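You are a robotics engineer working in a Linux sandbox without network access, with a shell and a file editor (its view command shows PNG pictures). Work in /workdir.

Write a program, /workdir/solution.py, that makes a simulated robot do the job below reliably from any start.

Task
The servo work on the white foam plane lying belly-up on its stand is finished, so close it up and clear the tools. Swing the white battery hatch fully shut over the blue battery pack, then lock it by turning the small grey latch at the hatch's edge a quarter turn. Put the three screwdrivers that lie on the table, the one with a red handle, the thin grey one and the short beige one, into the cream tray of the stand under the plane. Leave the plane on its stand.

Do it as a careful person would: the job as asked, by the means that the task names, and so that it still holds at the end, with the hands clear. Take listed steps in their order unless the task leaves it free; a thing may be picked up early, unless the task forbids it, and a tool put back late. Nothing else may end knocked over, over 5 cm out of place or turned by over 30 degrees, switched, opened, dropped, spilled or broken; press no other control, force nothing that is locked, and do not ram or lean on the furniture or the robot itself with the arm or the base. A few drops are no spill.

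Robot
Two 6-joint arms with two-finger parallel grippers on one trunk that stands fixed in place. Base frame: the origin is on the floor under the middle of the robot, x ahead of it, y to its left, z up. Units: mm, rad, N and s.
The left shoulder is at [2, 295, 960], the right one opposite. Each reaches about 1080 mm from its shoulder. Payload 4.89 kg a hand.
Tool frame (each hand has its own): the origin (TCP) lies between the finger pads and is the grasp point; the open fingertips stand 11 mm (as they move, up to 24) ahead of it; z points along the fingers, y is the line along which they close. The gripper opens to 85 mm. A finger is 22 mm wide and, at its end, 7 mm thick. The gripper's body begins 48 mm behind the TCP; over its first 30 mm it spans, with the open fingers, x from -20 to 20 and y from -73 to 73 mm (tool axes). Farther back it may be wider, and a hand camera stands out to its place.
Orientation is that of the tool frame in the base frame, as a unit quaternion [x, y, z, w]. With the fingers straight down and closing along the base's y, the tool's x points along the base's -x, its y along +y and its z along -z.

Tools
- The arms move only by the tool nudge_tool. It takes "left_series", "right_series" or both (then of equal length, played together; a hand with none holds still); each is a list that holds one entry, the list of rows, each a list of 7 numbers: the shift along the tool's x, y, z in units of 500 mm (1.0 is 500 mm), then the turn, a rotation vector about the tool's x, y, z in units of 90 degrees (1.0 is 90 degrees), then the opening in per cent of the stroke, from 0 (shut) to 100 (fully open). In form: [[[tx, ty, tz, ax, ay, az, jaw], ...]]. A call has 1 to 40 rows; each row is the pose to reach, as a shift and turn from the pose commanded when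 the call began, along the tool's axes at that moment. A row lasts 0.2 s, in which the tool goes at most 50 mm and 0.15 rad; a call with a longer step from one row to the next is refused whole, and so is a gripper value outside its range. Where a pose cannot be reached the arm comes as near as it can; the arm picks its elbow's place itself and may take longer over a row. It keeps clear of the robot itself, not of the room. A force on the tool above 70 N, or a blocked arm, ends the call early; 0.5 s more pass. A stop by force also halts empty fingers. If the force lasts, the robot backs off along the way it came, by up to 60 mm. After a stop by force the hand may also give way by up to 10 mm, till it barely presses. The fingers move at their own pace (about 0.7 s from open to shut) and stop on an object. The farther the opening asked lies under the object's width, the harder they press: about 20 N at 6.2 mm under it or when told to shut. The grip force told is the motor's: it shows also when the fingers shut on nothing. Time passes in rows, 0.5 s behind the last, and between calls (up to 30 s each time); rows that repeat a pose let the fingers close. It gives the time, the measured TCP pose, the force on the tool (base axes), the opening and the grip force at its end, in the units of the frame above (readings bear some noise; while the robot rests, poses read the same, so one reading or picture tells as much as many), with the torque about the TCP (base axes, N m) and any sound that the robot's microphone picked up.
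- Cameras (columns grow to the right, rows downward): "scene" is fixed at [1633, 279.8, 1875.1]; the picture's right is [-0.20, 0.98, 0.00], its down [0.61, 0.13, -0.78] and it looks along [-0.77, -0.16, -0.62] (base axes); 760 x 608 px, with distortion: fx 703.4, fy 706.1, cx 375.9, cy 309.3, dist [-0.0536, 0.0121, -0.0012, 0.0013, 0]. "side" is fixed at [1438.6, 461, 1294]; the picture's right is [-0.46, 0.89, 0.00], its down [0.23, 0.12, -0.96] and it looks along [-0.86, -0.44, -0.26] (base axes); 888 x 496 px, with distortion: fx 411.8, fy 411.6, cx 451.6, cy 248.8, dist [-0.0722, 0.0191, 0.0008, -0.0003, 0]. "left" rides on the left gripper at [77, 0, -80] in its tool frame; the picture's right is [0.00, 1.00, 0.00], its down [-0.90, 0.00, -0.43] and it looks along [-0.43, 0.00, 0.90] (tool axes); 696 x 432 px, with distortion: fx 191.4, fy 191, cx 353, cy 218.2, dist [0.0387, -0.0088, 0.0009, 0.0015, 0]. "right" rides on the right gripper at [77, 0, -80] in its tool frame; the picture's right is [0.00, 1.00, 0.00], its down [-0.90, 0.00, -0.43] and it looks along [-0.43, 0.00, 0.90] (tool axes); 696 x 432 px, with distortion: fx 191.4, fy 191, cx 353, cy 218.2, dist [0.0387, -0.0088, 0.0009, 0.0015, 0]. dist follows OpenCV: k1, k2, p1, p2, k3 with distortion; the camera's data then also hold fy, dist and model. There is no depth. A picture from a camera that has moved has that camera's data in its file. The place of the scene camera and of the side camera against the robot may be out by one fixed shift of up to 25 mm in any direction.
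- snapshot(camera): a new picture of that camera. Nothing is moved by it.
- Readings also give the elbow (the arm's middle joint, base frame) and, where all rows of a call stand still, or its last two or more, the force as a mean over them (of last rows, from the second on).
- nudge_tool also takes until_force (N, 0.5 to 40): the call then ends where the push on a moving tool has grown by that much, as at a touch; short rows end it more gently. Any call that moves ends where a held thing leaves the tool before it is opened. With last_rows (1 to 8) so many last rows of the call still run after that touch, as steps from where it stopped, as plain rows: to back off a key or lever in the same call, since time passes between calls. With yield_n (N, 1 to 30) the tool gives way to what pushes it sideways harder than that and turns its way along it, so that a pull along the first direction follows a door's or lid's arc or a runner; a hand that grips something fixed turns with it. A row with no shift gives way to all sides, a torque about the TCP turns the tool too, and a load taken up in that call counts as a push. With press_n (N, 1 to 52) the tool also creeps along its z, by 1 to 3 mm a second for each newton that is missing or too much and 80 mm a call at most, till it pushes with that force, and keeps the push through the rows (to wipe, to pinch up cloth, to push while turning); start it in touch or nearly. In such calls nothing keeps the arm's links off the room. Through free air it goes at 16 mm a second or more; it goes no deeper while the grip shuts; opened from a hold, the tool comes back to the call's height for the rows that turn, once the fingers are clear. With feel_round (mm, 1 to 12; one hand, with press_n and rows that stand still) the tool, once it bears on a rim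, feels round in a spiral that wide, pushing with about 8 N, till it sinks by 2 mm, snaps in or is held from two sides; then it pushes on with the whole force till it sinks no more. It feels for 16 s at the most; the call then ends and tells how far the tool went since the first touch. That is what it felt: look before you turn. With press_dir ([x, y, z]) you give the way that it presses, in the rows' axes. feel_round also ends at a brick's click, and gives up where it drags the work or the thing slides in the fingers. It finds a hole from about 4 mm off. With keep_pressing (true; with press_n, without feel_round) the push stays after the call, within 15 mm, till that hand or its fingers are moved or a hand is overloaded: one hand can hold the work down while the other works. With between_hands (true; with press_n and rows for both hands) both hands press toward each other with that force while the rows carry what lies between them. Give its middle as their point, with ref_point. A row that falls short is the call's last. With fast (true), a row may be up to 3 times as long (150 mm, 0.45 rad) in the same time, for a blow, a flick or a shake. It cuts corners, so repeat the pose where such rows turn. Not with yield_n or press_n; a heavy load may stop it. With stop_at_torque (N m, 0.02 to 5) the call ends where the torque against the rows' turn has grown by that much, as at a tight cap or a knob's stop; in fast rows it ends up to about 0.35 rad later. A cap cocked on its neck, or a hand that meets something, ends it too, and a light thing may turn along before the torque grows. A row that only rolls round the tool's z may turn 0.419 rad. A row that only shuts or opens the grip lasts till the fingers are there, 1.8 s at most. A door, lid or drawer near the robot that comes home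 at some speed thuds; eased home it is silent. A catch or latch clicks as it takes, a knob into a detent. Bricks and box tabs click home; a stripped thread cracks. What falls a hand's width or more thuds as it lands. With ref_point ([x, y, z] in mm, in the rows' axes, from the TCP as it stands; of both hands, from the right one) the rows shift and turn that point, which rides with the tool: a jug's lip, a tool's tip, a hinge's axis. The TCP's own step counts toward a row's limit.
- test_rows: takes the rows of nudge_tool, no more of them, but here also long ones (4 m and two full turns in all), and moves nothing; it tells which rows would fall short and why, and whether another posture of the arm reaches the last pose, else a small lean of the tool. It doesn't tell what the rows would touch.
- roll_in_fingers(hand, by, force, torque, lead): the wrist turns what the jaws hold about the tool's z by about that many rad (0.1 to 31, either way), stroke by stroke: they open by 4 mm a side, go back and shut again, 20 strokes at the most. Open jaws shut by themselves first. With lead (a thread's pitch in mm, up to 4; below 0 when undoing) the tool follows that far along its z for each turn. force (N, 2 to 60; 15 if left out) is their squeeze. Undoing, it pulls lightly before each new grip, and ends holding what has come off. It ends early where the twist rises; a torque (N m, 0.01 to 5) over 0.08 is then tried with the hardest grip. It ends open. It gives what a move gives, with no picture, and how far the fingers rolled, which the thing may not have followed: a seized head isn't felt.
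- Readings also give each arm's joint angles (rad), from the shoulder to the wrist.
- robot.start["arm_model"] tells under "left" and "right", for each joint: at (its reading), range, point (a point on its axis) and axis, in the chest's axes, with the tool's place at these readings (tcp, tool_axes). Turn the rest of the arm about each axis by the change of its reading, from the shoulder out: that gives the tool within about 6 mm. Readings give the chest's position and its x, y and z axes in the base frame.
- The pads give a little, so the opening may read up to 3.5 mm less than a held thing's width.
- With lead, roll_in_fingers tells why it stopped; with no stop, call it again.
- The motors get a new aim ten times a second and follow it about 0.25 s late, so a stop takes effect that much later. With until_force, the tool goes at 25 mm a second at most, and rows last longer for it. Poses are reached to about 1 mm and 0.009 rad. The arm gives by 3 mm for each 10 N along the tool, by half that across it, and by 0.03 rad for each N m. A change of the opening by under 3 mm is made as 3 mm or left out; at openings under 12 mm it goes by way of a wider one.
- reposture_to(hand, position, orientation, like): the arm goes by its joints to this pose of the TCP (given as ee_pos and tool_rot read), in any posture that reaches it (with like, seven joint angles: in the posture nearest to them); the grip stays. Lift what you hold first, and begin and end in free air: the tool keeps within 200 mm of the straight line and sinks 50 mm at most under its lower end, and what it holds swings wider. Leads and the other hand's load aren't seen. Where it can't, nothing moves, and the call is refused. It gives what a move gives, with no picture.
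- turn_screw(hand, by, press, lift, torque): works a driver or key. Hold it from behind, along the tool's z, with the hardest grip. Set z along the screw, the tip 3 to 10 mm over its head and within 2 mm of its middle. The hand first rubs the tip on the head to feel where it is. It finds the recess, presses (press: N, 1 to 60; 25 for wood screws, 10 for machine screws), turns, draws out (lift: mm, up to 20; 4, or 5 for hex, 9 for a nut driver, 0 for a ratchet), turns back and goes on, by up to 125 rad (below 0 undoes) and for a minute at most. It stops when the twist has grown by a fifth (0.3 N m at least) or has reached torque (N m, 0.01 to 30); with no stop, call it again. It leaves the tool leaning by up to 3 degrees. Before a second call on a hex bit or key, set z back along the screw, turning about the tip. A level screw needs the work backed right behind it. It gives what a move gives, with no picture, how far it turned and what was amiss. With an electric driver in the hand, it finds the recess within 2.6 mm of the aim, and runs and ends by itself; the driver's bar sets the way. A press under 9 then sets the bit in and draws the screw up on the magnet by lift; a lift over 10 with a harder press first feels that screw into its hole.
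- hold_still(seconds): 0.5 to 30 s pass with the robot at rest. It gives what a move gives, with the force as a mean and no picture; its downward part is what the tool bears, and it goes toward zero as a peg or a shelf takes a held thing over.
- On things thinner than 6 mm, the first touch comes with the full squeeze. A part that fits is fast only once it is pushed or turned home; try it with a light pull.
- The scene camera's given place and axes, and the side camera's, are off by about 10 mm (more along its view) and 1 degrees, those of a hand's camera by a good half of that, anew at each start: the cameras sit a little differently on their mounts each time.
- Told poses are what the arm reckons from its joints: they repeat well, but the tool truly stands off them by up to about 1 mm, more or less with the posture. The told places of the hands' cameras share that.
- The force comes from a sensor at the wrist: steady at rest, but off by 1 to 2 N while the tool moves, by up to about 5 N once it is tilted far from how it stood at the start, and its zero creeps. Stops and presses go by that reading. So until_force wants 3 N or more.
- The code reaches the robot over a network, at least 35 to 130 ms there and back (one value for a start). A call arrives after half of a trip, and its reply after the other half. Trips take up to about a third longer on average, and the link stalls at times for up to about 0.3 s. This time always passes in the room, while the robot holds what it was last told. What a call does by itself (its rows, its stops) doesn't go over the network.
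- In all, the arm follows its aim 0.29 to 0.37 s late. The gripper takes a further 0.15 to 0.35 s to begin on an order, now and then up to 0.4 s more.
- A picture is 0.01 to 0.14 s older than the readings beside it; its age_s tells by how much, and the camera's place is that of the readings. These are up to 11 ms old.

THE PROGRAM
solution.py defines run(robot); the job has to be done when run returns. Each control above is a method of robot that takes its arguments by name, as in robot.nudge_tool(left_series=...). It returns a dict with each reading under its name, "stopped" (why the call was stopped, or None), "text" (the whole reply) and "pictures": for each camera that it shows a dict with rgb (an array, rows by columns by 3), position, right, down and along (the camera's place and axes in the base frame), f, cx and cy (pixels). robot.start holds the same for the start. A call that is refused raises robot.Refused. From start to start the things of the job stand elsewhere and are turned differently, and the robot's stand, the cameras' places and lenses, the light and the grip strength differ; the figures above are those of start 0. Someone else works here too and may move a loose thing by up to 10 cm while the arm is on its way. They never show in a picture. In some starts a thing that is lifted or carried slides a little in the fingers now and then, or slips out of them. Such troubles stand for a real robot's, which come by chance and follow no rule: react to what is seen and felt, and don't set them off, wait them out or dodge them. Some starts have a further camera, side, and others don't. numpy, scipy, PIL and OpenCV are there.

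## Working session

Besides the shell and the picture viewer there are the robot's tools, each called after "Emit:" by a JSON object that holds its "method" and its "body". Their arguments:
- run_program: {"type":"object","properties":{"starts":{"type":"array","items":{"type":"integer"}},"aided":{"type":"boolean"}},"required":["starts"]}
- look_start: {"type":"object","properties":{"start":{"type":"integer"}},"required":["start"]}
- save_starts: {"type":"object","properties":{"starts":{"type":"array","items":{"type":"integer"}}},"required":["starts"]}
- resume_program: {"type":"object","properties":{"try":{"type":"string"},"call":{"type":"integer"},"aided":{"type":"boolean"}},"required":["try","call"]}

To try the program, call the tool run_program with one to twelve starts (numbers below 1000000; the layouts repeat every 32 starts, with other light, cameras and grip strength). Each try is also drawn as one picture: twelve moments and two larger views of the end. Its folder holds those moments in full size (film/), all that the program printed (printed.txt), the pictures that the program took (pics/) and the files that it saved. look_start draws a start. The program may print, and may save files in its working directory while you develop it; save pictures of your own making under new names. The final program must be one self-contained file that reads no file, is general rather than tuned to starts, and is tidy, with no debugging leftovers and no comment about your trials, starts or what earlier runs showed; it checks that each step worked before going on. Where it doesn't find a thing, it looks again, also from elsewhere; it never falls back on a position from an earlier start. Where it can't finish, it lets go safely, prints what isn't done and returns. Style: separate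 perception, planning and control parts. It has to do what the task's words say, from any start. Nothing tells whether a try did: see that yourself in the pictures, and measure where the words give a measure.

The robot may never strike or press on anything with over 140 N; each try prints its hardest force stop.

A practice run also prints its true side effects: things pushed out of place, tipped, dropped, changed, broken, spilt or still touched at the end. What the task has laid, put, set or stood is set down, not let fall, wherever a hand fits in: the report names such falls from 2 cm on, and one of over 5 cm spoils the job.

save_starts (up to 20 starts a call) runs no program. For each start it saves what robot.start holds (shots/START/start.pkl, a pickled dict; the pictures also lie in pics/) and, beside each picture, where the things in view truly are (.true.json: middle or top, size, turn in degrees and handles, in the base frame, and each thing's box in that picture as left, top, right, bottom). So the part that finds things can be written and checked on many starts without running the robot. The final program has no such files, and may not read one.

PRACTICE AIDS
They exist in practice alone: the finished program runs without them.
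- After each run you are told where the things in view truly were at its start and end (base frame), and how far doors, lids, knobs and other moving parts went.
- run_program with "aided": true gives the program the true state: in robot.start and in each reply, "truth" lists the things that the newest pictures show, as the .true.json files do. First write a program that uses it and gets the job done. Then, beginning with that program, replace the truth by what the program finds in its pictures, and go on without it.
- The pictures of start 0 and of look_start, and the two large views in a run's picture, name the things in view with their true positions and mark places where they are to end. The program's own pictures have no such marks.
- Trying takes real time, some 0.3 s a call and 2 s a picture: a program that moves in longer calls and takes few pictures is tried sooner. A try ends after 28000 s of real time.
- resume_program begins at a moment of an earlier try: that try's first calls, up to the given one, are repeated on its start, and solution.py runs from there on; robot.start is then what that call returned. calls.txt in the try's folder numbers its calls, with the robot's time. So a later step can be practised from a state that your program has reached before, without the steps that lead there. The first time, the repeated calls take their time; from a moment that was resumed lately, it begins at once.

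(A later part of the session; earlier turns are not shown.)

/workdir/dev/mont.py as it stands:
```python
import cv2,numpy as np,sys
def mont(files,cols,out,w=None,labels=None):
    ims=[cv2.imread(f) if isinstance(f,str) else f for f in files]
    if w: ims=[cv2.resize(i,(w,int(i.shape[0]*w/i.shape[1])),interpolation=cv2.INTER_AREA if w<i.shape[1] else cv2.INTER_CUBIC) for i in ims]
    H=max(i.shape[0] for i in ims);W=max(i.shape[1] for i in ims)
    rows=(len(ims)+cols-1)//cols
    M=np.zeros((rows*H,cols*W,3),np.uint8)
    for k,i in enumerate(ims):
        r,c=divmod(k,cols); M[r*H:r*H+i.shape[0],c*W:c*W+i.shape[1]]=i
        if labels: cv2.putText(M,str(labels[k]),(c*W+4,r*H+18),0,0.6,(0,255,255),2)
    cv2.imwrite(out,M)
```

View /workdir/out/a.png

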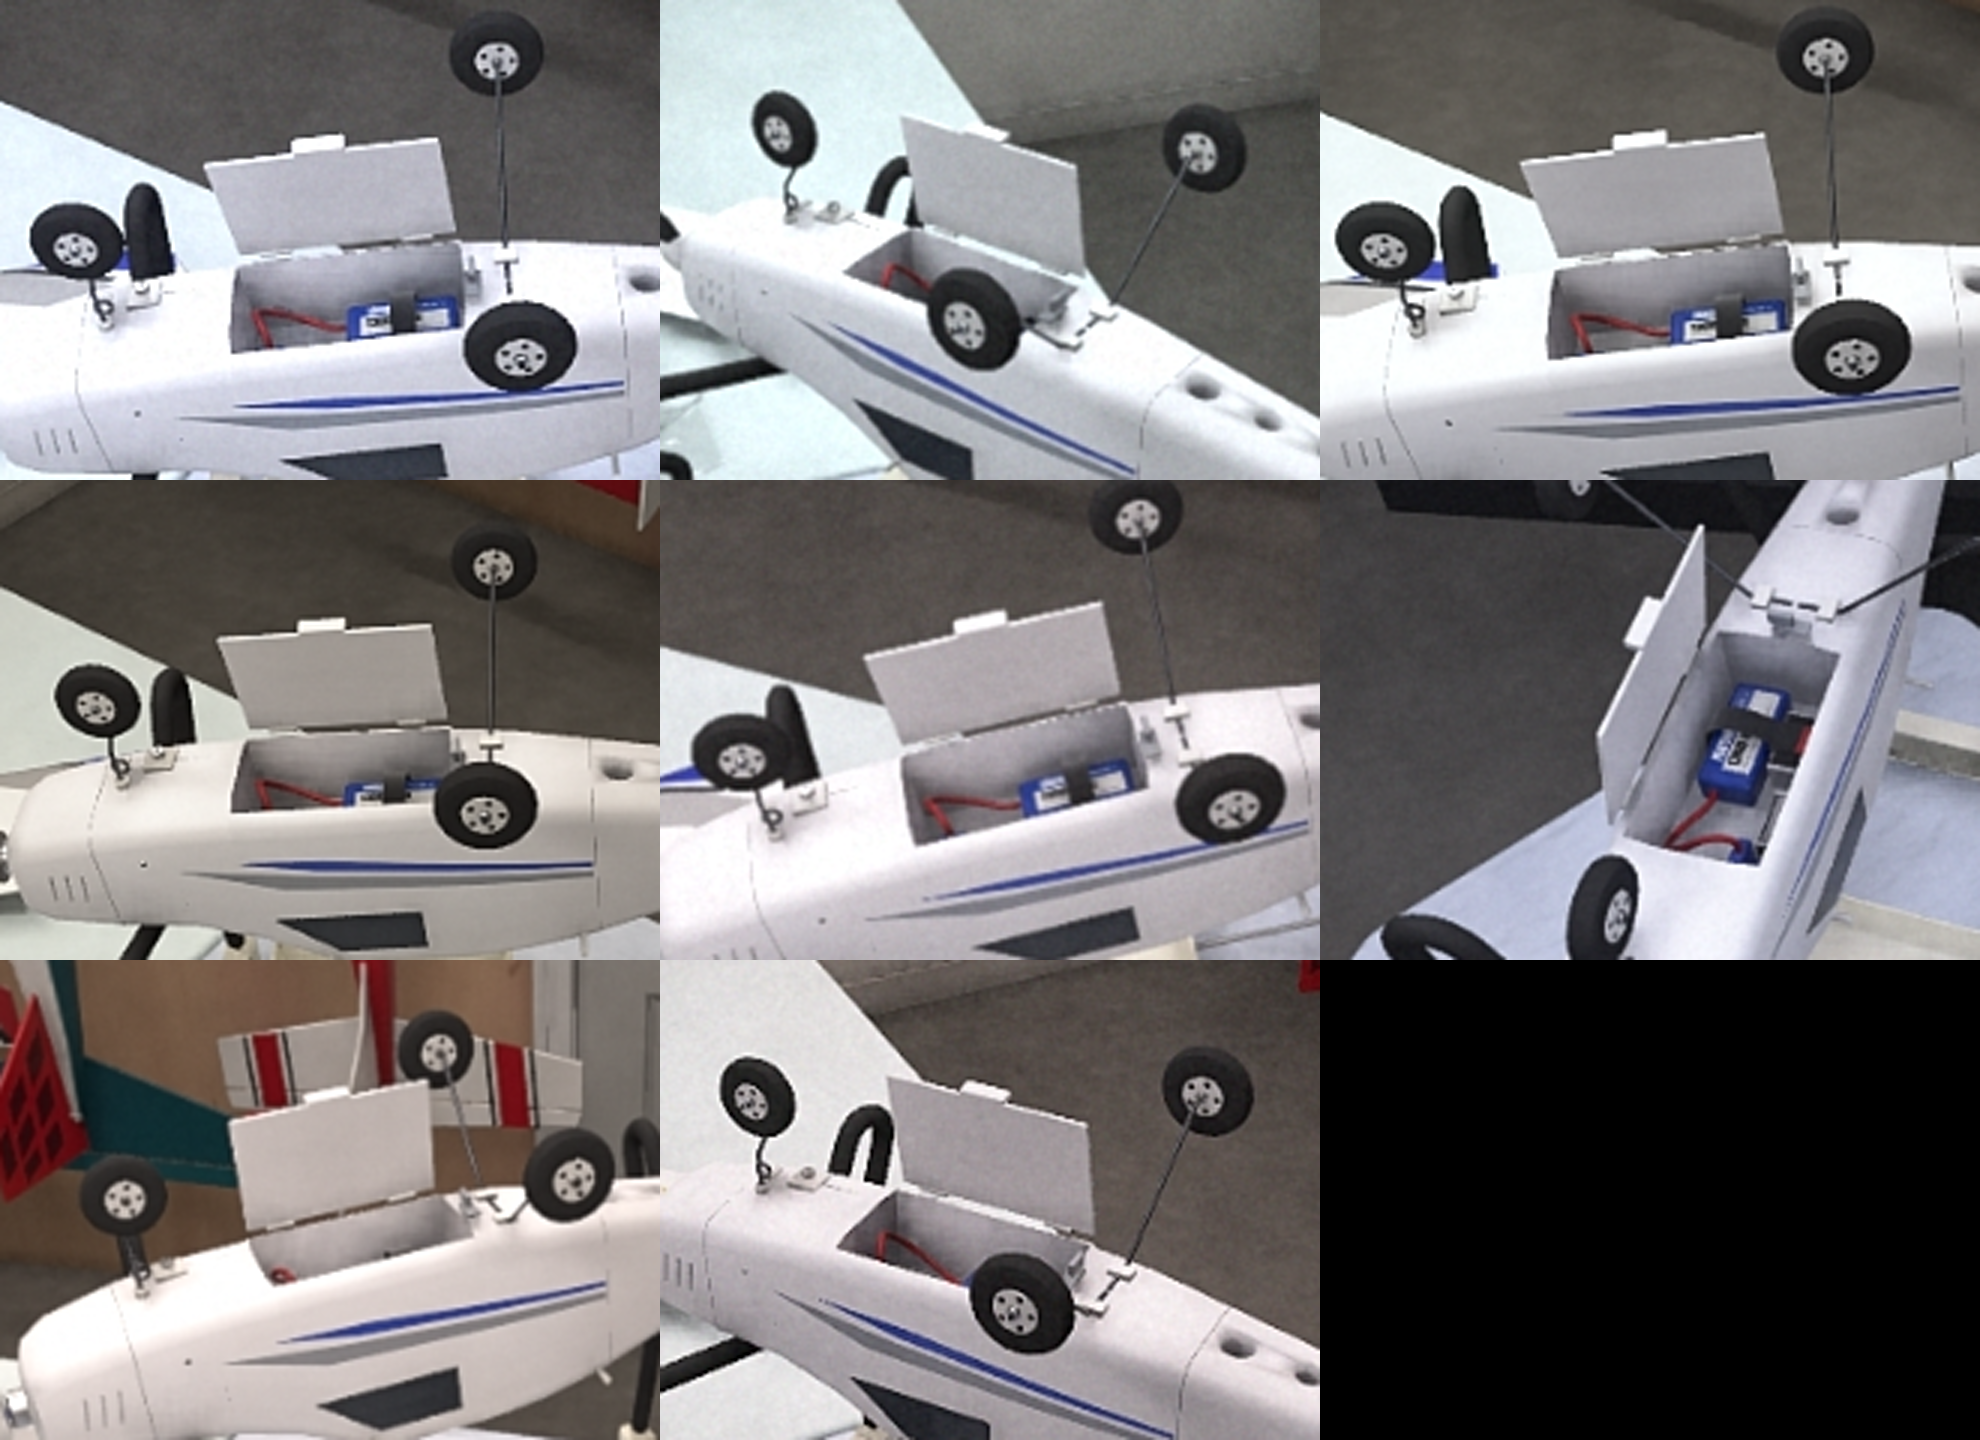

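```bash
cd /workdir; cat > dev/lib0.py <<'E'
import numpy as np, cv2, pickle, time
from scipy.spatial.transform import Rotation as Rot
def unit(v): v=np.asarray(v,float); return v/np.linalg.norm(v)
def pose(p,R): T=np.eye(4);T[:3,:3]=R;T[:3,3]=p;return T
def down(yaw,pitch=0,roll=0):
    # tool x along yaw (deg), z down; pitch about tool y
    a=np.radians(yaw); x=np.array([np.cos(a),np.sin(a),0]); z=np.array([0,0,-1.]); y=np.cross(z,x)
    return np.c_[x,y,z]@Rot.from_euler('YX',[pitch,roll],degrees=True).as_matrix()
class Arm:
    def __init__(s,robot,side):
        s.r=robot;s.side=side;s.last=robot.start;s.jaw=min(100,robot.start[side+'_opening']/0.85)
    def pose(s):
        return pose(s.last[s.side+'_ee_pos'],Rot.from_quat(s.last[s.side+'_tool_rot']).as_matrix())
    def path(s,poses,jaw=None,step=40,turn=0.13,hold=0,**kw):
        if jaw is not None: s.jaw=jaw
        cur=s.pose(); seq=[]; a=cur
        for b in poses:
            rv=Rot.from_matrix(a[:3,:3].T@b[:3,:3]).as_rotvec(); d=b[:3,3]-a[:3,3]
            n=int(max(1,np.ceil(np.linalg.norm(d)/step),np.ceil(np.linalg.norm(rv)/turn)))
            for i in range(1,n+1): seq.append(pose(a[:3,3]+d*i/n,a[:3,:3]@Rot.from_rotvec(rv*i/n).as_matrix()))
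            a=b
        seq+= [seq[-1]]*hold
        for k in range(0,len(seq),40):
            inv=np.linalg.inv(s.pose()); rows=[]
            for T in seq[k:k+40]:
                D=inv@T
                rows.append([float(v) for v in np.r_[D[:3,3]/500,Rot.from_matrix(D[:3,:3]).as_rotvec()/(np.pi/2),s.jaw]])
            t=time.time()
            s.last=s.r.nudge_tool(**{s.side+'_series':[rows]},**kw)
            if s.last['stopped']: break
        L=s.last
        print(s.side,'t',L['clock'],'pos',L[s.side+'_ee_pos'],'want',np.round(poses[-1][:3,3],1),'F',L[s.side+'_force'],'Tq',L[s.side+'_ft_torque'],'open',L[s.side+'_opening'],L[s.side+'_finger_force'],'q',L[s.side+'_joint angles'],'stop',L['stopped'],list(L.get('pictures',{})))
        return s.last
LOG=[]
def snap(robot,cam,tag=''):
    r=robot.snapshot(camera=cam)
    LOG.append((tag,cam,r))
    pickle.dump(LOG,open('log.pkl','wb'))
    return r
E
cat > dev/ex1.py <<'E'
def run(robot):
    L=Arm(robot,'left')
    print(robot.start.keys())
    r=L.path([pose([520,60,1380],down(170))],jaw=100)
    print(r['text'])
    r=snap(robot,'left'); print(r.keys(), r['text'])
    lat=np.array([649,-89,1134.])
    for p,R in [([680,-60,1330],down(170)),([680,-95,1290],down(170,15)),([660,-89,1260],down(170,15)),([660,-89,1270],down(125,15)),([650,-89,1270],down(80,15)),([650,-89,1270],down(35,15)),([640,-89,1270],down(-10,15)),([649,-89,1200],down(-10,0)),([649,-89,1290],down(-10,0))]:
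        L.path([pose(p,R)])
        snap(robot,'left')
        if p[2]==1200: snap(robot,'scene'); snap(robot,'side')
    L.path([pose([650,200,1300],down(80))])
    for p,R in [([720,250,1100],down(80)),([720,200,950],down(80)),([720,150,900],down(80,-15)),([750,280,950],down(135)),([720,250,880],down(135)),([720,250,950],down(180))]:
        L.path([pose(p,R)])
        snap(robot,'left')
    snap(robot,'scene'); snap(robot,'side')
E
cat dev/lib0.py dev/ex1.py > solution.py
```

```text
(no output)
```

Emit:
{"method": "run_program", "body": {"starts": [6], "aided": true}}

```text
start 6: the program ran to its end; ended at 30 s after 37 calls; force stops 0; side effects: none; picture: runs/003_start6/film.png
truly, at the start (base frame, mm): battery hatch middle [721.0, -140.0, 1166.0], turned to 80.0 degrees (shut 0.0, open 165.0); hatch latch middle [650.0, -86.0, 1131.0], turned to 90.0 degrees (shut 0.0, open 90.0); flat screwdriver middle [836.0, 278.0, 770.0], turned 6.0 degrees; parts tray middle [741.0, -72.0, 797.0], turned 168.0 degrees; fine screwdriver middle [716.0, 232.0, 768.0], turned 135.0 degrees; pocket screwdriver middle [640.0, 166.0, 766.0], turned 135.0 degrees; elevator link adjuster middle [246.0, -55.0, 1092.0], turned to 360.0 degrees (shut 0.0, open 1080.0); left main wheel middle [603.0, -210.0, 1194.0], turned to -0.2 degrees (shut 0.0, open 360.0); right main wheel middle [646.0, 38.0, 1200.0], turned to -0.2 degrees (shut 0.0, open 360.0); elevator middle [209.0, -11.0, 1068.0], turned to 3.0 degrees (shut 0.0, open 30.0); rudder link adjuster middle [255.0, 10.0, 1033.0], turned to -360.0 degrees (shut 0.0, open 1080.0); foam trainer plane middle [589.0, -76.0, 1037.0], turned 170.0 degrees; battery strap middle [692.0, -115.0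, 1086.0], its own corners [[696.0, -130.0, 1064.0], [680.0, -127.0, 1065.0], [688.0, -88.0, 1090.0], [704.0, -91.0, 1089.0]], 79% lying open; rudder middle [181.0, -3.0, 976.0], turned to -3.0 degrees (shut 0.0, open 35.0); battery pack middle [694.0, -108.0, 1074.0], turned 170.0 degrees
truly, at the end (base frame, mm): battery hatch middle [721.0, -141.0, 1165.0], turned to 78.8 degrees (shut 0.0, open 165.0); hatch latch middle [650.0, -87.0, 1131.0], turned to 90.0 degrees (shut 0.0, open 90.0); flat screwdriver middle [836.0, 278.0, 770.0], turned 6.0 degrees; parts tray middle [741.0, -72.0, 797.0], turned 168.0 degrees; fine screwdriver middle [716.0, 232.0, 768.0], turned 135.0 degrees; pocket screwdriver middle [640.0, 166.0, 766.0], turned 135.0 degrees; servo horn middle [849.0, 424.0, 788.0], turned to -45.0 degrees (shut 0.0, open 60.0); elevator link adjuster middle [246.0, -56.0, 1091.0], turned to 360.0 degrees (shut 0.0, open 1080.0); servo tester knob middle [890.0, 390.0, 785.0], turned to -120.0 degrees (shut -120.0, open 120.0); left main wheel middle [602.0, -212.0, 1191.0], turned to -0.2 degrees (shut 0.0, open 360.0); servo tester middle [884.0, 396.0, 773.0], turned 135.0 degrees; elevator trim slider middle [942.0, 111.0, 815.0], slid to 0.0 (shut -9.0, open 9.0); elevator stick middle [960.0, 80.0, 831.0], turned to -0.0 degrees (shut 0.0, open 25.0); transmitter power switch middle [984.0, 124.0, 814.0], slid to 11.0 (shut 0.0, open 11.0); elevator middle [209.0, -11.0, 1067.0], turned to 3.1 degrees (shut 0.0, open 30.0); aileron gimbal middle [960.0, 80.0, 802.0], turned to 0.0 degrees (shut 0.0, open 25.0)
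truly, parts that move: battery hatch turns from 0 (shut) to 165 (open) degrees: 80 at the start, 78.8 to 80.1 on the way, 78.8 at the end; hatch latch turns from 0 (shut) to 90 (open) degrees: 90 at the start, 90 to 90 on the way, 90 at the end; elevator link adjuster turns from 0 (shut) to 1080 (open) degrees: 360 at the start, 360 to 360 on the way, 360 at the end; left main wheel turns from 0 (shut) to 360 (open) degrees: -0.2 at the start, -0.2 to -0.2 on the way, -0.2 at the end; right main wheel turns from 0 (shut) to 360 (open) degrees: -0.2 at the start, -0.2 to 6 on the way, 6 at the end; elevator turns from 0 (shut) to 30 (open) degrees: 3 at the start, 3 to 3.1 on the way, 3.1 at the end; rudder link adjuster turns from 0 (shut) to 1080 (open) degrees: -360 at the start, -360 to -360 on the way, -360 at the end; rudder turns from 0 (shut) to 35 (open) degrees: -3 at the start, -3 to -3 on the way, -3 at the end
[ 660.  -89. 1260.] F [-0.1, 0.1, 0.3] Tq [0.01, -0.03, -0.01] open 85.3 0.0 q [0.442, 0.644, 0.0, 0.023, 0.663, 1.564, 0.264] stop None []
left t 5.6 pos [544.1, 39.0, 1361.9] want [ 660.  -89. 1270.] F [-0.1, 0.1, 0.4] Tq [0.0, -0.02, -0.01] open 85.3 0.0 q [0.445, 0.639, 0.0, 0.045, 0.681, 1.564, 0.25] stop None []
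left t 6.5 pos [546.9, 35.1, 1357.0] want [ 650.  -89. 1270.] F [0.3, -0.5, 0.2] Tq [0.07, 0.05, -0.01] open 85.3 0.1 q [0.45, 0.639, 0.0, 0.066, 0.698, 1.571, 0.201] stop None []
left t 7.7 pos [548.8, 32.7, 1353.8] want [ 650.  -89. 1270.] F [0.0, -0.1, 0.5] Tq [0.01, -0.01, -0.03] open 85.3 0.0 q [0.457, 0.642, 0.0, 0.07, 0.705, 1.58, 0.145] stop None []
left t 8.9 pos [553.2, 25.3, 1346.8] want [ 640.  -89. 1270.] F [0.1, 0.0, 0.3] Tq [0.0, 0.02, 0.01] open 85.3 0.1 q [0.471, 0.679, 0.0, 0.026, 0.698, 1.599, -0.024] stop None []
left t 14.1 pos [643.1, -82.5, 1205.0] want [ 649.  -89. 1200.] F [-0.1, 0.4, -0.1] Tq [-0.05, 0.0, -0.01] open 85.3 0.0 q [0.538, 0.904, 0.0, 0.061, 0.974, 1.574, -2.656] stop None []
left t 15.3 pos [643.0, -81.2, 1208.1] want [ 649.  -89. 1290.] F [-0.1, 0.1, -0.2] Tq [0.0, -0.02, -0.02] open 85.3 0.1 q [0.536, 0.918, 0.0, 0.024, 0.953, 1.574, -2.656] stop None []
left t 18.5 pos [650.9, 199.3, 1300.3] want [ 650.  200. 1300.] F [-0.1, -0.5, 0.2] Tq [0.08, -0.05, -0.02] open 85.3 0.0 q [0.141, 0.422, 0.0, 0.63, 1.058, 1.567, -1.611] stop None []
left t 20.4 pos [719.7, 251.6, 1100.2] want [ 720.  250. 1100.] F [-0.3, 0.4, 0.0] Tq [-0.03, -0.05, 0.0] open 85.3 0.1 q [0.054, 0.428, 0.0, 1.155, 1.581, 1.576, -1.693] stop None []
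left t 22.0 pos [720.0, 199.9, 949.7] want [720. 200. 950.] F [0.1, 0.3, 0.5] Tq [-0.02, -0.01, -0.01] open 85.3 0.0 q [0.131, 0.531, 0.0, 1.391, 1.92, 1.578, -1.616] stop None []
left t 23.3 pos [719.8, 150.3, 900.6] want [720. 150. 900.] F [-0.1, 1.6, 0.2] Tq [-0.21, -0.03, 0.01] open 85.3 0.0 q [0.108, 0.597, 0.0, 1.438, 2.018, 1.307, -1.637] stop None []
left t 25.7 pos [750.1, 279.9, 949.8] want [750. 280. 950.] F [-0.1, -0.2, 0.1] Tq [0.04, -0.01, -0.04] open 85.3 0.1 q [0.007, 0.548, 0.0, 1.363, 1.913, 1.566, -0.777] stop None []
left t 27.1 pos [719.5, 250.1, 879.2] want [720. 250. 880.] F [0.0, 0.2, 0.2] Tq [0.01, 0.0, -0.03] open 85.3 0.1 q [0.052, 0.569, 0.0, 1.529, 2.096, 1.567, -0.733] stop None []
left t 29.3 pos [720.5, 250.1, 950.3] want [720. 250. 950.] F [0.0, -0.4, -0.4] Tq [0.07, -0.03, -0.01] open 85.3 0.1 q [0.056, 0.497, 0.0, 1.443, 1.944, 1.574, 0.056] stop None []
```

View /workdir/runs/003_start6/film.png

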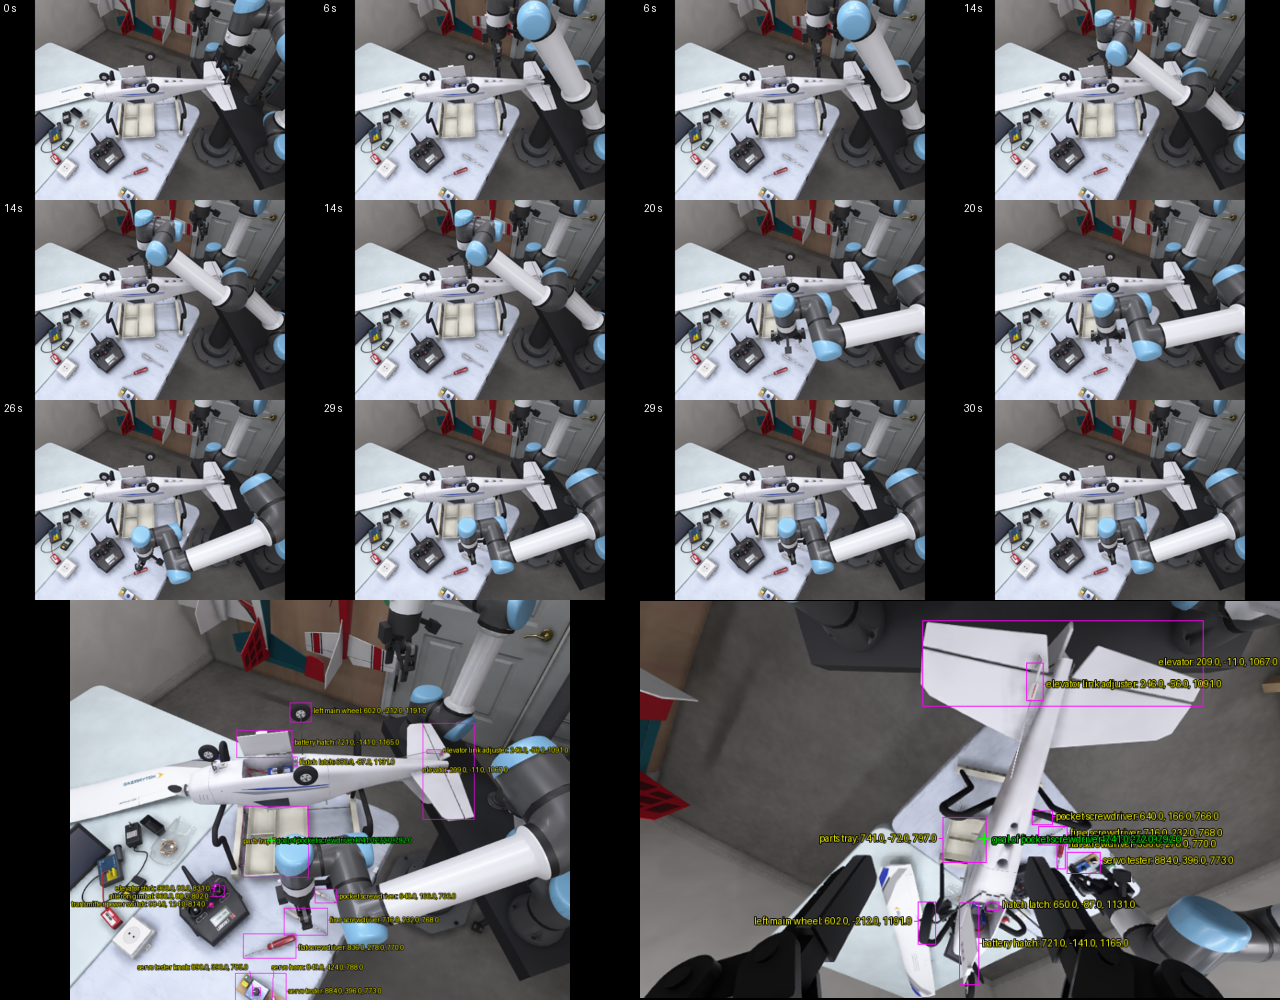

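```bash
cd /workdir/runs/003_start6; ls . pics film; head -c 3500 printed.txt; head -20 calls.txt | cut -c1-200
```

```text
.:
calls.txt
film
film.png
log.pkl
pics
printed.txt
solution.py

film:
00_0s.png
01_6s.png
02_6s.png
03_14s.png
04_14s.png
05_14s.png
06_20s.png
07_20s.png
08_26s.png
09_29s.png
10_29s.png
11_30s.png

pics:
000_left.json
000_left.png
000_right.json
000_right.png
000_scene.json
000_scene.png
000_side.json
000_side.png
002_left.json
002_left.png
004_left.json
004_left.png
006_left.json
006_left.png
008_left.json
008_left.png
011_left.json
011_left.png
013_left.json
013_left.png
015_left.json
015_left.png
017_left.json
017_left.png
020_left.json
020_left.png
021_scene.json
021_scene.png
022_side.json
022_side.png
024_left.json
024_left.png
028_left.json
028_left.png
030_left.json
030_left.png
032_left.json
032_left.png
035_left.json
035_left.png
037_left.json
037_left.png
039_left.json
039_left.png
040_scene.json
040_scene.png
041_side.json
041_side.png
dict_keys(['stopped', 'text', 'clock', 'left_ee_pos', 'left_tool_rot', 'left_force', 'left_ft_torque', 'left_opening', 'left_finger_force', 'left_joint angles', 'left_elbow', 'right_ee_pos', 'right_tool_rot', 'right_force', 'right_ft_torque', 'right_opening', 'right_finger_force', 'right_joint angles', 'right_elbow', 'chest position', 'chest axes', 'truth', 'pictures', 'arm_model'])
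left t 1.7 pos [519.5, 59.9, 1381.1] want [ 520.   60. 1380.] F [-0.1, -0.2, 0.7] Tq [0.07, 0.01, -0.04] open 85.3 0.0 q [0.435, 0.501, 0.0, 0.237, 0.74, 1.574, 0.255] stop None []
clock: 1.7
left_ee_pos: [519.5, 59.9, 1381.1]
left_tool_rot: [0.089, 0.996, 0.001, 0.002]
left_force: [-0.1, -0.2, 0.7]
left_ft_torque: [0.07, 0.01, -0.04]
left_opening: 85.3
left_finger_force: 0.0
left_joint angles: [0.435, 0.501, 0.0, 0.237, 0.74, 1.574, 0.255]
left_elbow: [242.1, 328.2, 1333.0]
right_ee_pos: [354.2, -157.3, 1319.6]
right_tool_rot: [0.0, 1.0, 0.0, 0.001]
right_force: [-0.5, 0.1, -0.5]
right_ft_torque: [-0.02, -0.06, 0.0]
right_opening: 85.3
right_finger_force: 0.1
right_joint angles: [0.382, -0.18, 0.0, 1.264, 1.086, 1.571, 0.382]
right_elbow: [-13.0, -442.0, 1378.1]
left joints allow a turn about the tool's z of: [3.316, -2.793]
chest position: [-0.2, 0.1, 960.1]
chest axes: [[1.0, -0.0001, 0.0003], [0.0001, 1.0, 0.0], [-0.0003, 0.0, 1.0]]
dict_keys(['stopped', 'text', 'taken', 'truth', 'pictures']) taken
left t 2.7 pos [536.6, 47.0, 1373.1] want [ 680.  -60. 1330.] F [-0.3, 0.3, 0.3] Tq [-0.03, -0.04, -0.03] open 85.3 0.0 q [0.442, 0.632, 0.0, 0.019, 0.658, 1.574, 0.264] stop None []
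left t 3.6 pos [539.0, 45.6, 1369.8] want [ 680.  -95. 1290.] F [0.0, -0.2, 0.1] Tq [0.04, -0.02, -0.01] open 85.3 0.0 q [0.443, 0.627, 0.0, 0.042, 0.674, 1.574, 0.265] stop None []
left t 4.6 pos [541.4, 41.9, 1365.8] want [ 660.  -89. 1260.] F [-0.1, 0.1, 0.3] Tq [0.01, -0.03, -0.01] open 85.3 0.0 q [0.442, 0.644, 0.0, 0.023, 0.663, 1.564, 0.264] stop None []
left t 5.6 pos [544.1, 39.0, 1361.9] want [ 660.  -89. 1270.] F [-0.1, 0.1, 0.4] Tq [0.0, -0.02, -0.01] open 85.3 0.0 q [0.445, 0.639, 0.0, 0.045, 0.681, 1.564, 0.25] stop None []
left t 6.5 pos [546.9, 35.1, 1357.0] want [ 650.  -89. 1270.] F [0.3, -0.5, 0.2] Tq [0.07, 0.05, -0.01] open 85.3 0.1 q [0.45, 0.639, 0.0, 0.066, 0.698, 1.571, 0.201] stop None []
left t 7.7 pos [548.8, 32.7, 1353.8] want [ 650.  -89. 1270.] F [0.0, -0.1, 0.5] Tq [0.01, -0.01, -0.03] open 85.3 0.0 q [0.457, 0.642, 0.0, 0.07, 0.705, 1.58, 0.145] stop None []
left t 8.9 pos [553.2, 25.3, 1346.8] want [ 640.  -89. 1270.] F [0.1, 0.0, 0.3] Tq [0.0, 0.02, 0.01] open 85.3 0.1 q [0.471, 0.679, 0.0, 0.026, 0.698, 1.599, -0.024] stop None []
left t 14.1 pos [643.1, -82.5, 1205.0] want [ 649.  -89. 1200.] F [-0.1, 0.4, -0.1] Tq [-0.05, 0.0, -0.01] open 85.3 0.0 q [0.538, 0.904, 0.0, 0.061, 0.974, 1.574, -2.656] stop None []
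left t 15.3 pos [643.0, -81.2, 1208.1] want [ 649.  -89. 1290.] F [-0.1, 0.1, -0.2] Tq [0.0, -0.02, -0.02] open 85.3 0.1 q [0.536, 0.918, 0.0, 0.024, 0.953, 1.574, -2.656] stop None []
left t 18.5 pos [650.9, 199.3, 1300.3] want [ 650.  200. 1300.] F [-0.1, -0.5, 0.2] Tq [0.08, -0.05, -0.02] open 85.3 0.0 q [0.141, 0.422, 0.0, 0.63, 1.058, 1.567, -1.611] stop None []
left t 20.4 pos [719.7, 251.6, 1100.2] want [ 720.  250. 1100.] F [-0.3, 0.4, 0.0] Tq [-0.03, -0.05, 0.0] open 85.3 0.1 q [0.054, 0.428, 0.0, 1.155, 1.581, 1.576, -1.693] stop None []
left t 22.0 pos [720.0, 199.9, 949.7] want [720. 200. 950.] F [0.1, 0.3, 0.5] Tq [-0.02, -01 1.7 s nudge_tool
2 1.8 s snapshot
3 2.7 s nudge_tool
4 2.8 s snapshot
5 3.6 s nudge_tool
6 3.7 s snapshot
7 4.6 s nudge_tool
8 4.7 s snapshot
9 5.6 s nudge_tool
10 5.7 s snapshot
11 6.5 s nudge_tool
12 6.6 s snapshot
13 7.7 s nudge_tool
14 7.8 s snapshot
15 8.9 s nudge_tool
16 8.9 s snapshot
17 14.1 s nudge_tool
18 14.1 s snapshot
19 14.2 s snapshot
20 14.3 s snapshot
```

```bash
cd /workdir; python3 -c "
import sys,json; sys.path.insert(0,'dev')
from mont import *
d='runs/003_start6/pics/'
mont([d+f for f in ['020_left.png','028_left.png','030_left.png','032_left.png','035_left.png','037_left.png']],2,'out/a.png',1000)
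a=cv2.imread(d+'021_scene.png')[:300,200:560];b=cv2.imread(d+'022_side.png');c=cv2.imread(d+'040_scene.png')[260:560,250:610];e=cv2.imread(d+'041_side.png')
mont([a,c,b,e],2,'out/b.png',950)
"
```

```text
(no output)
```

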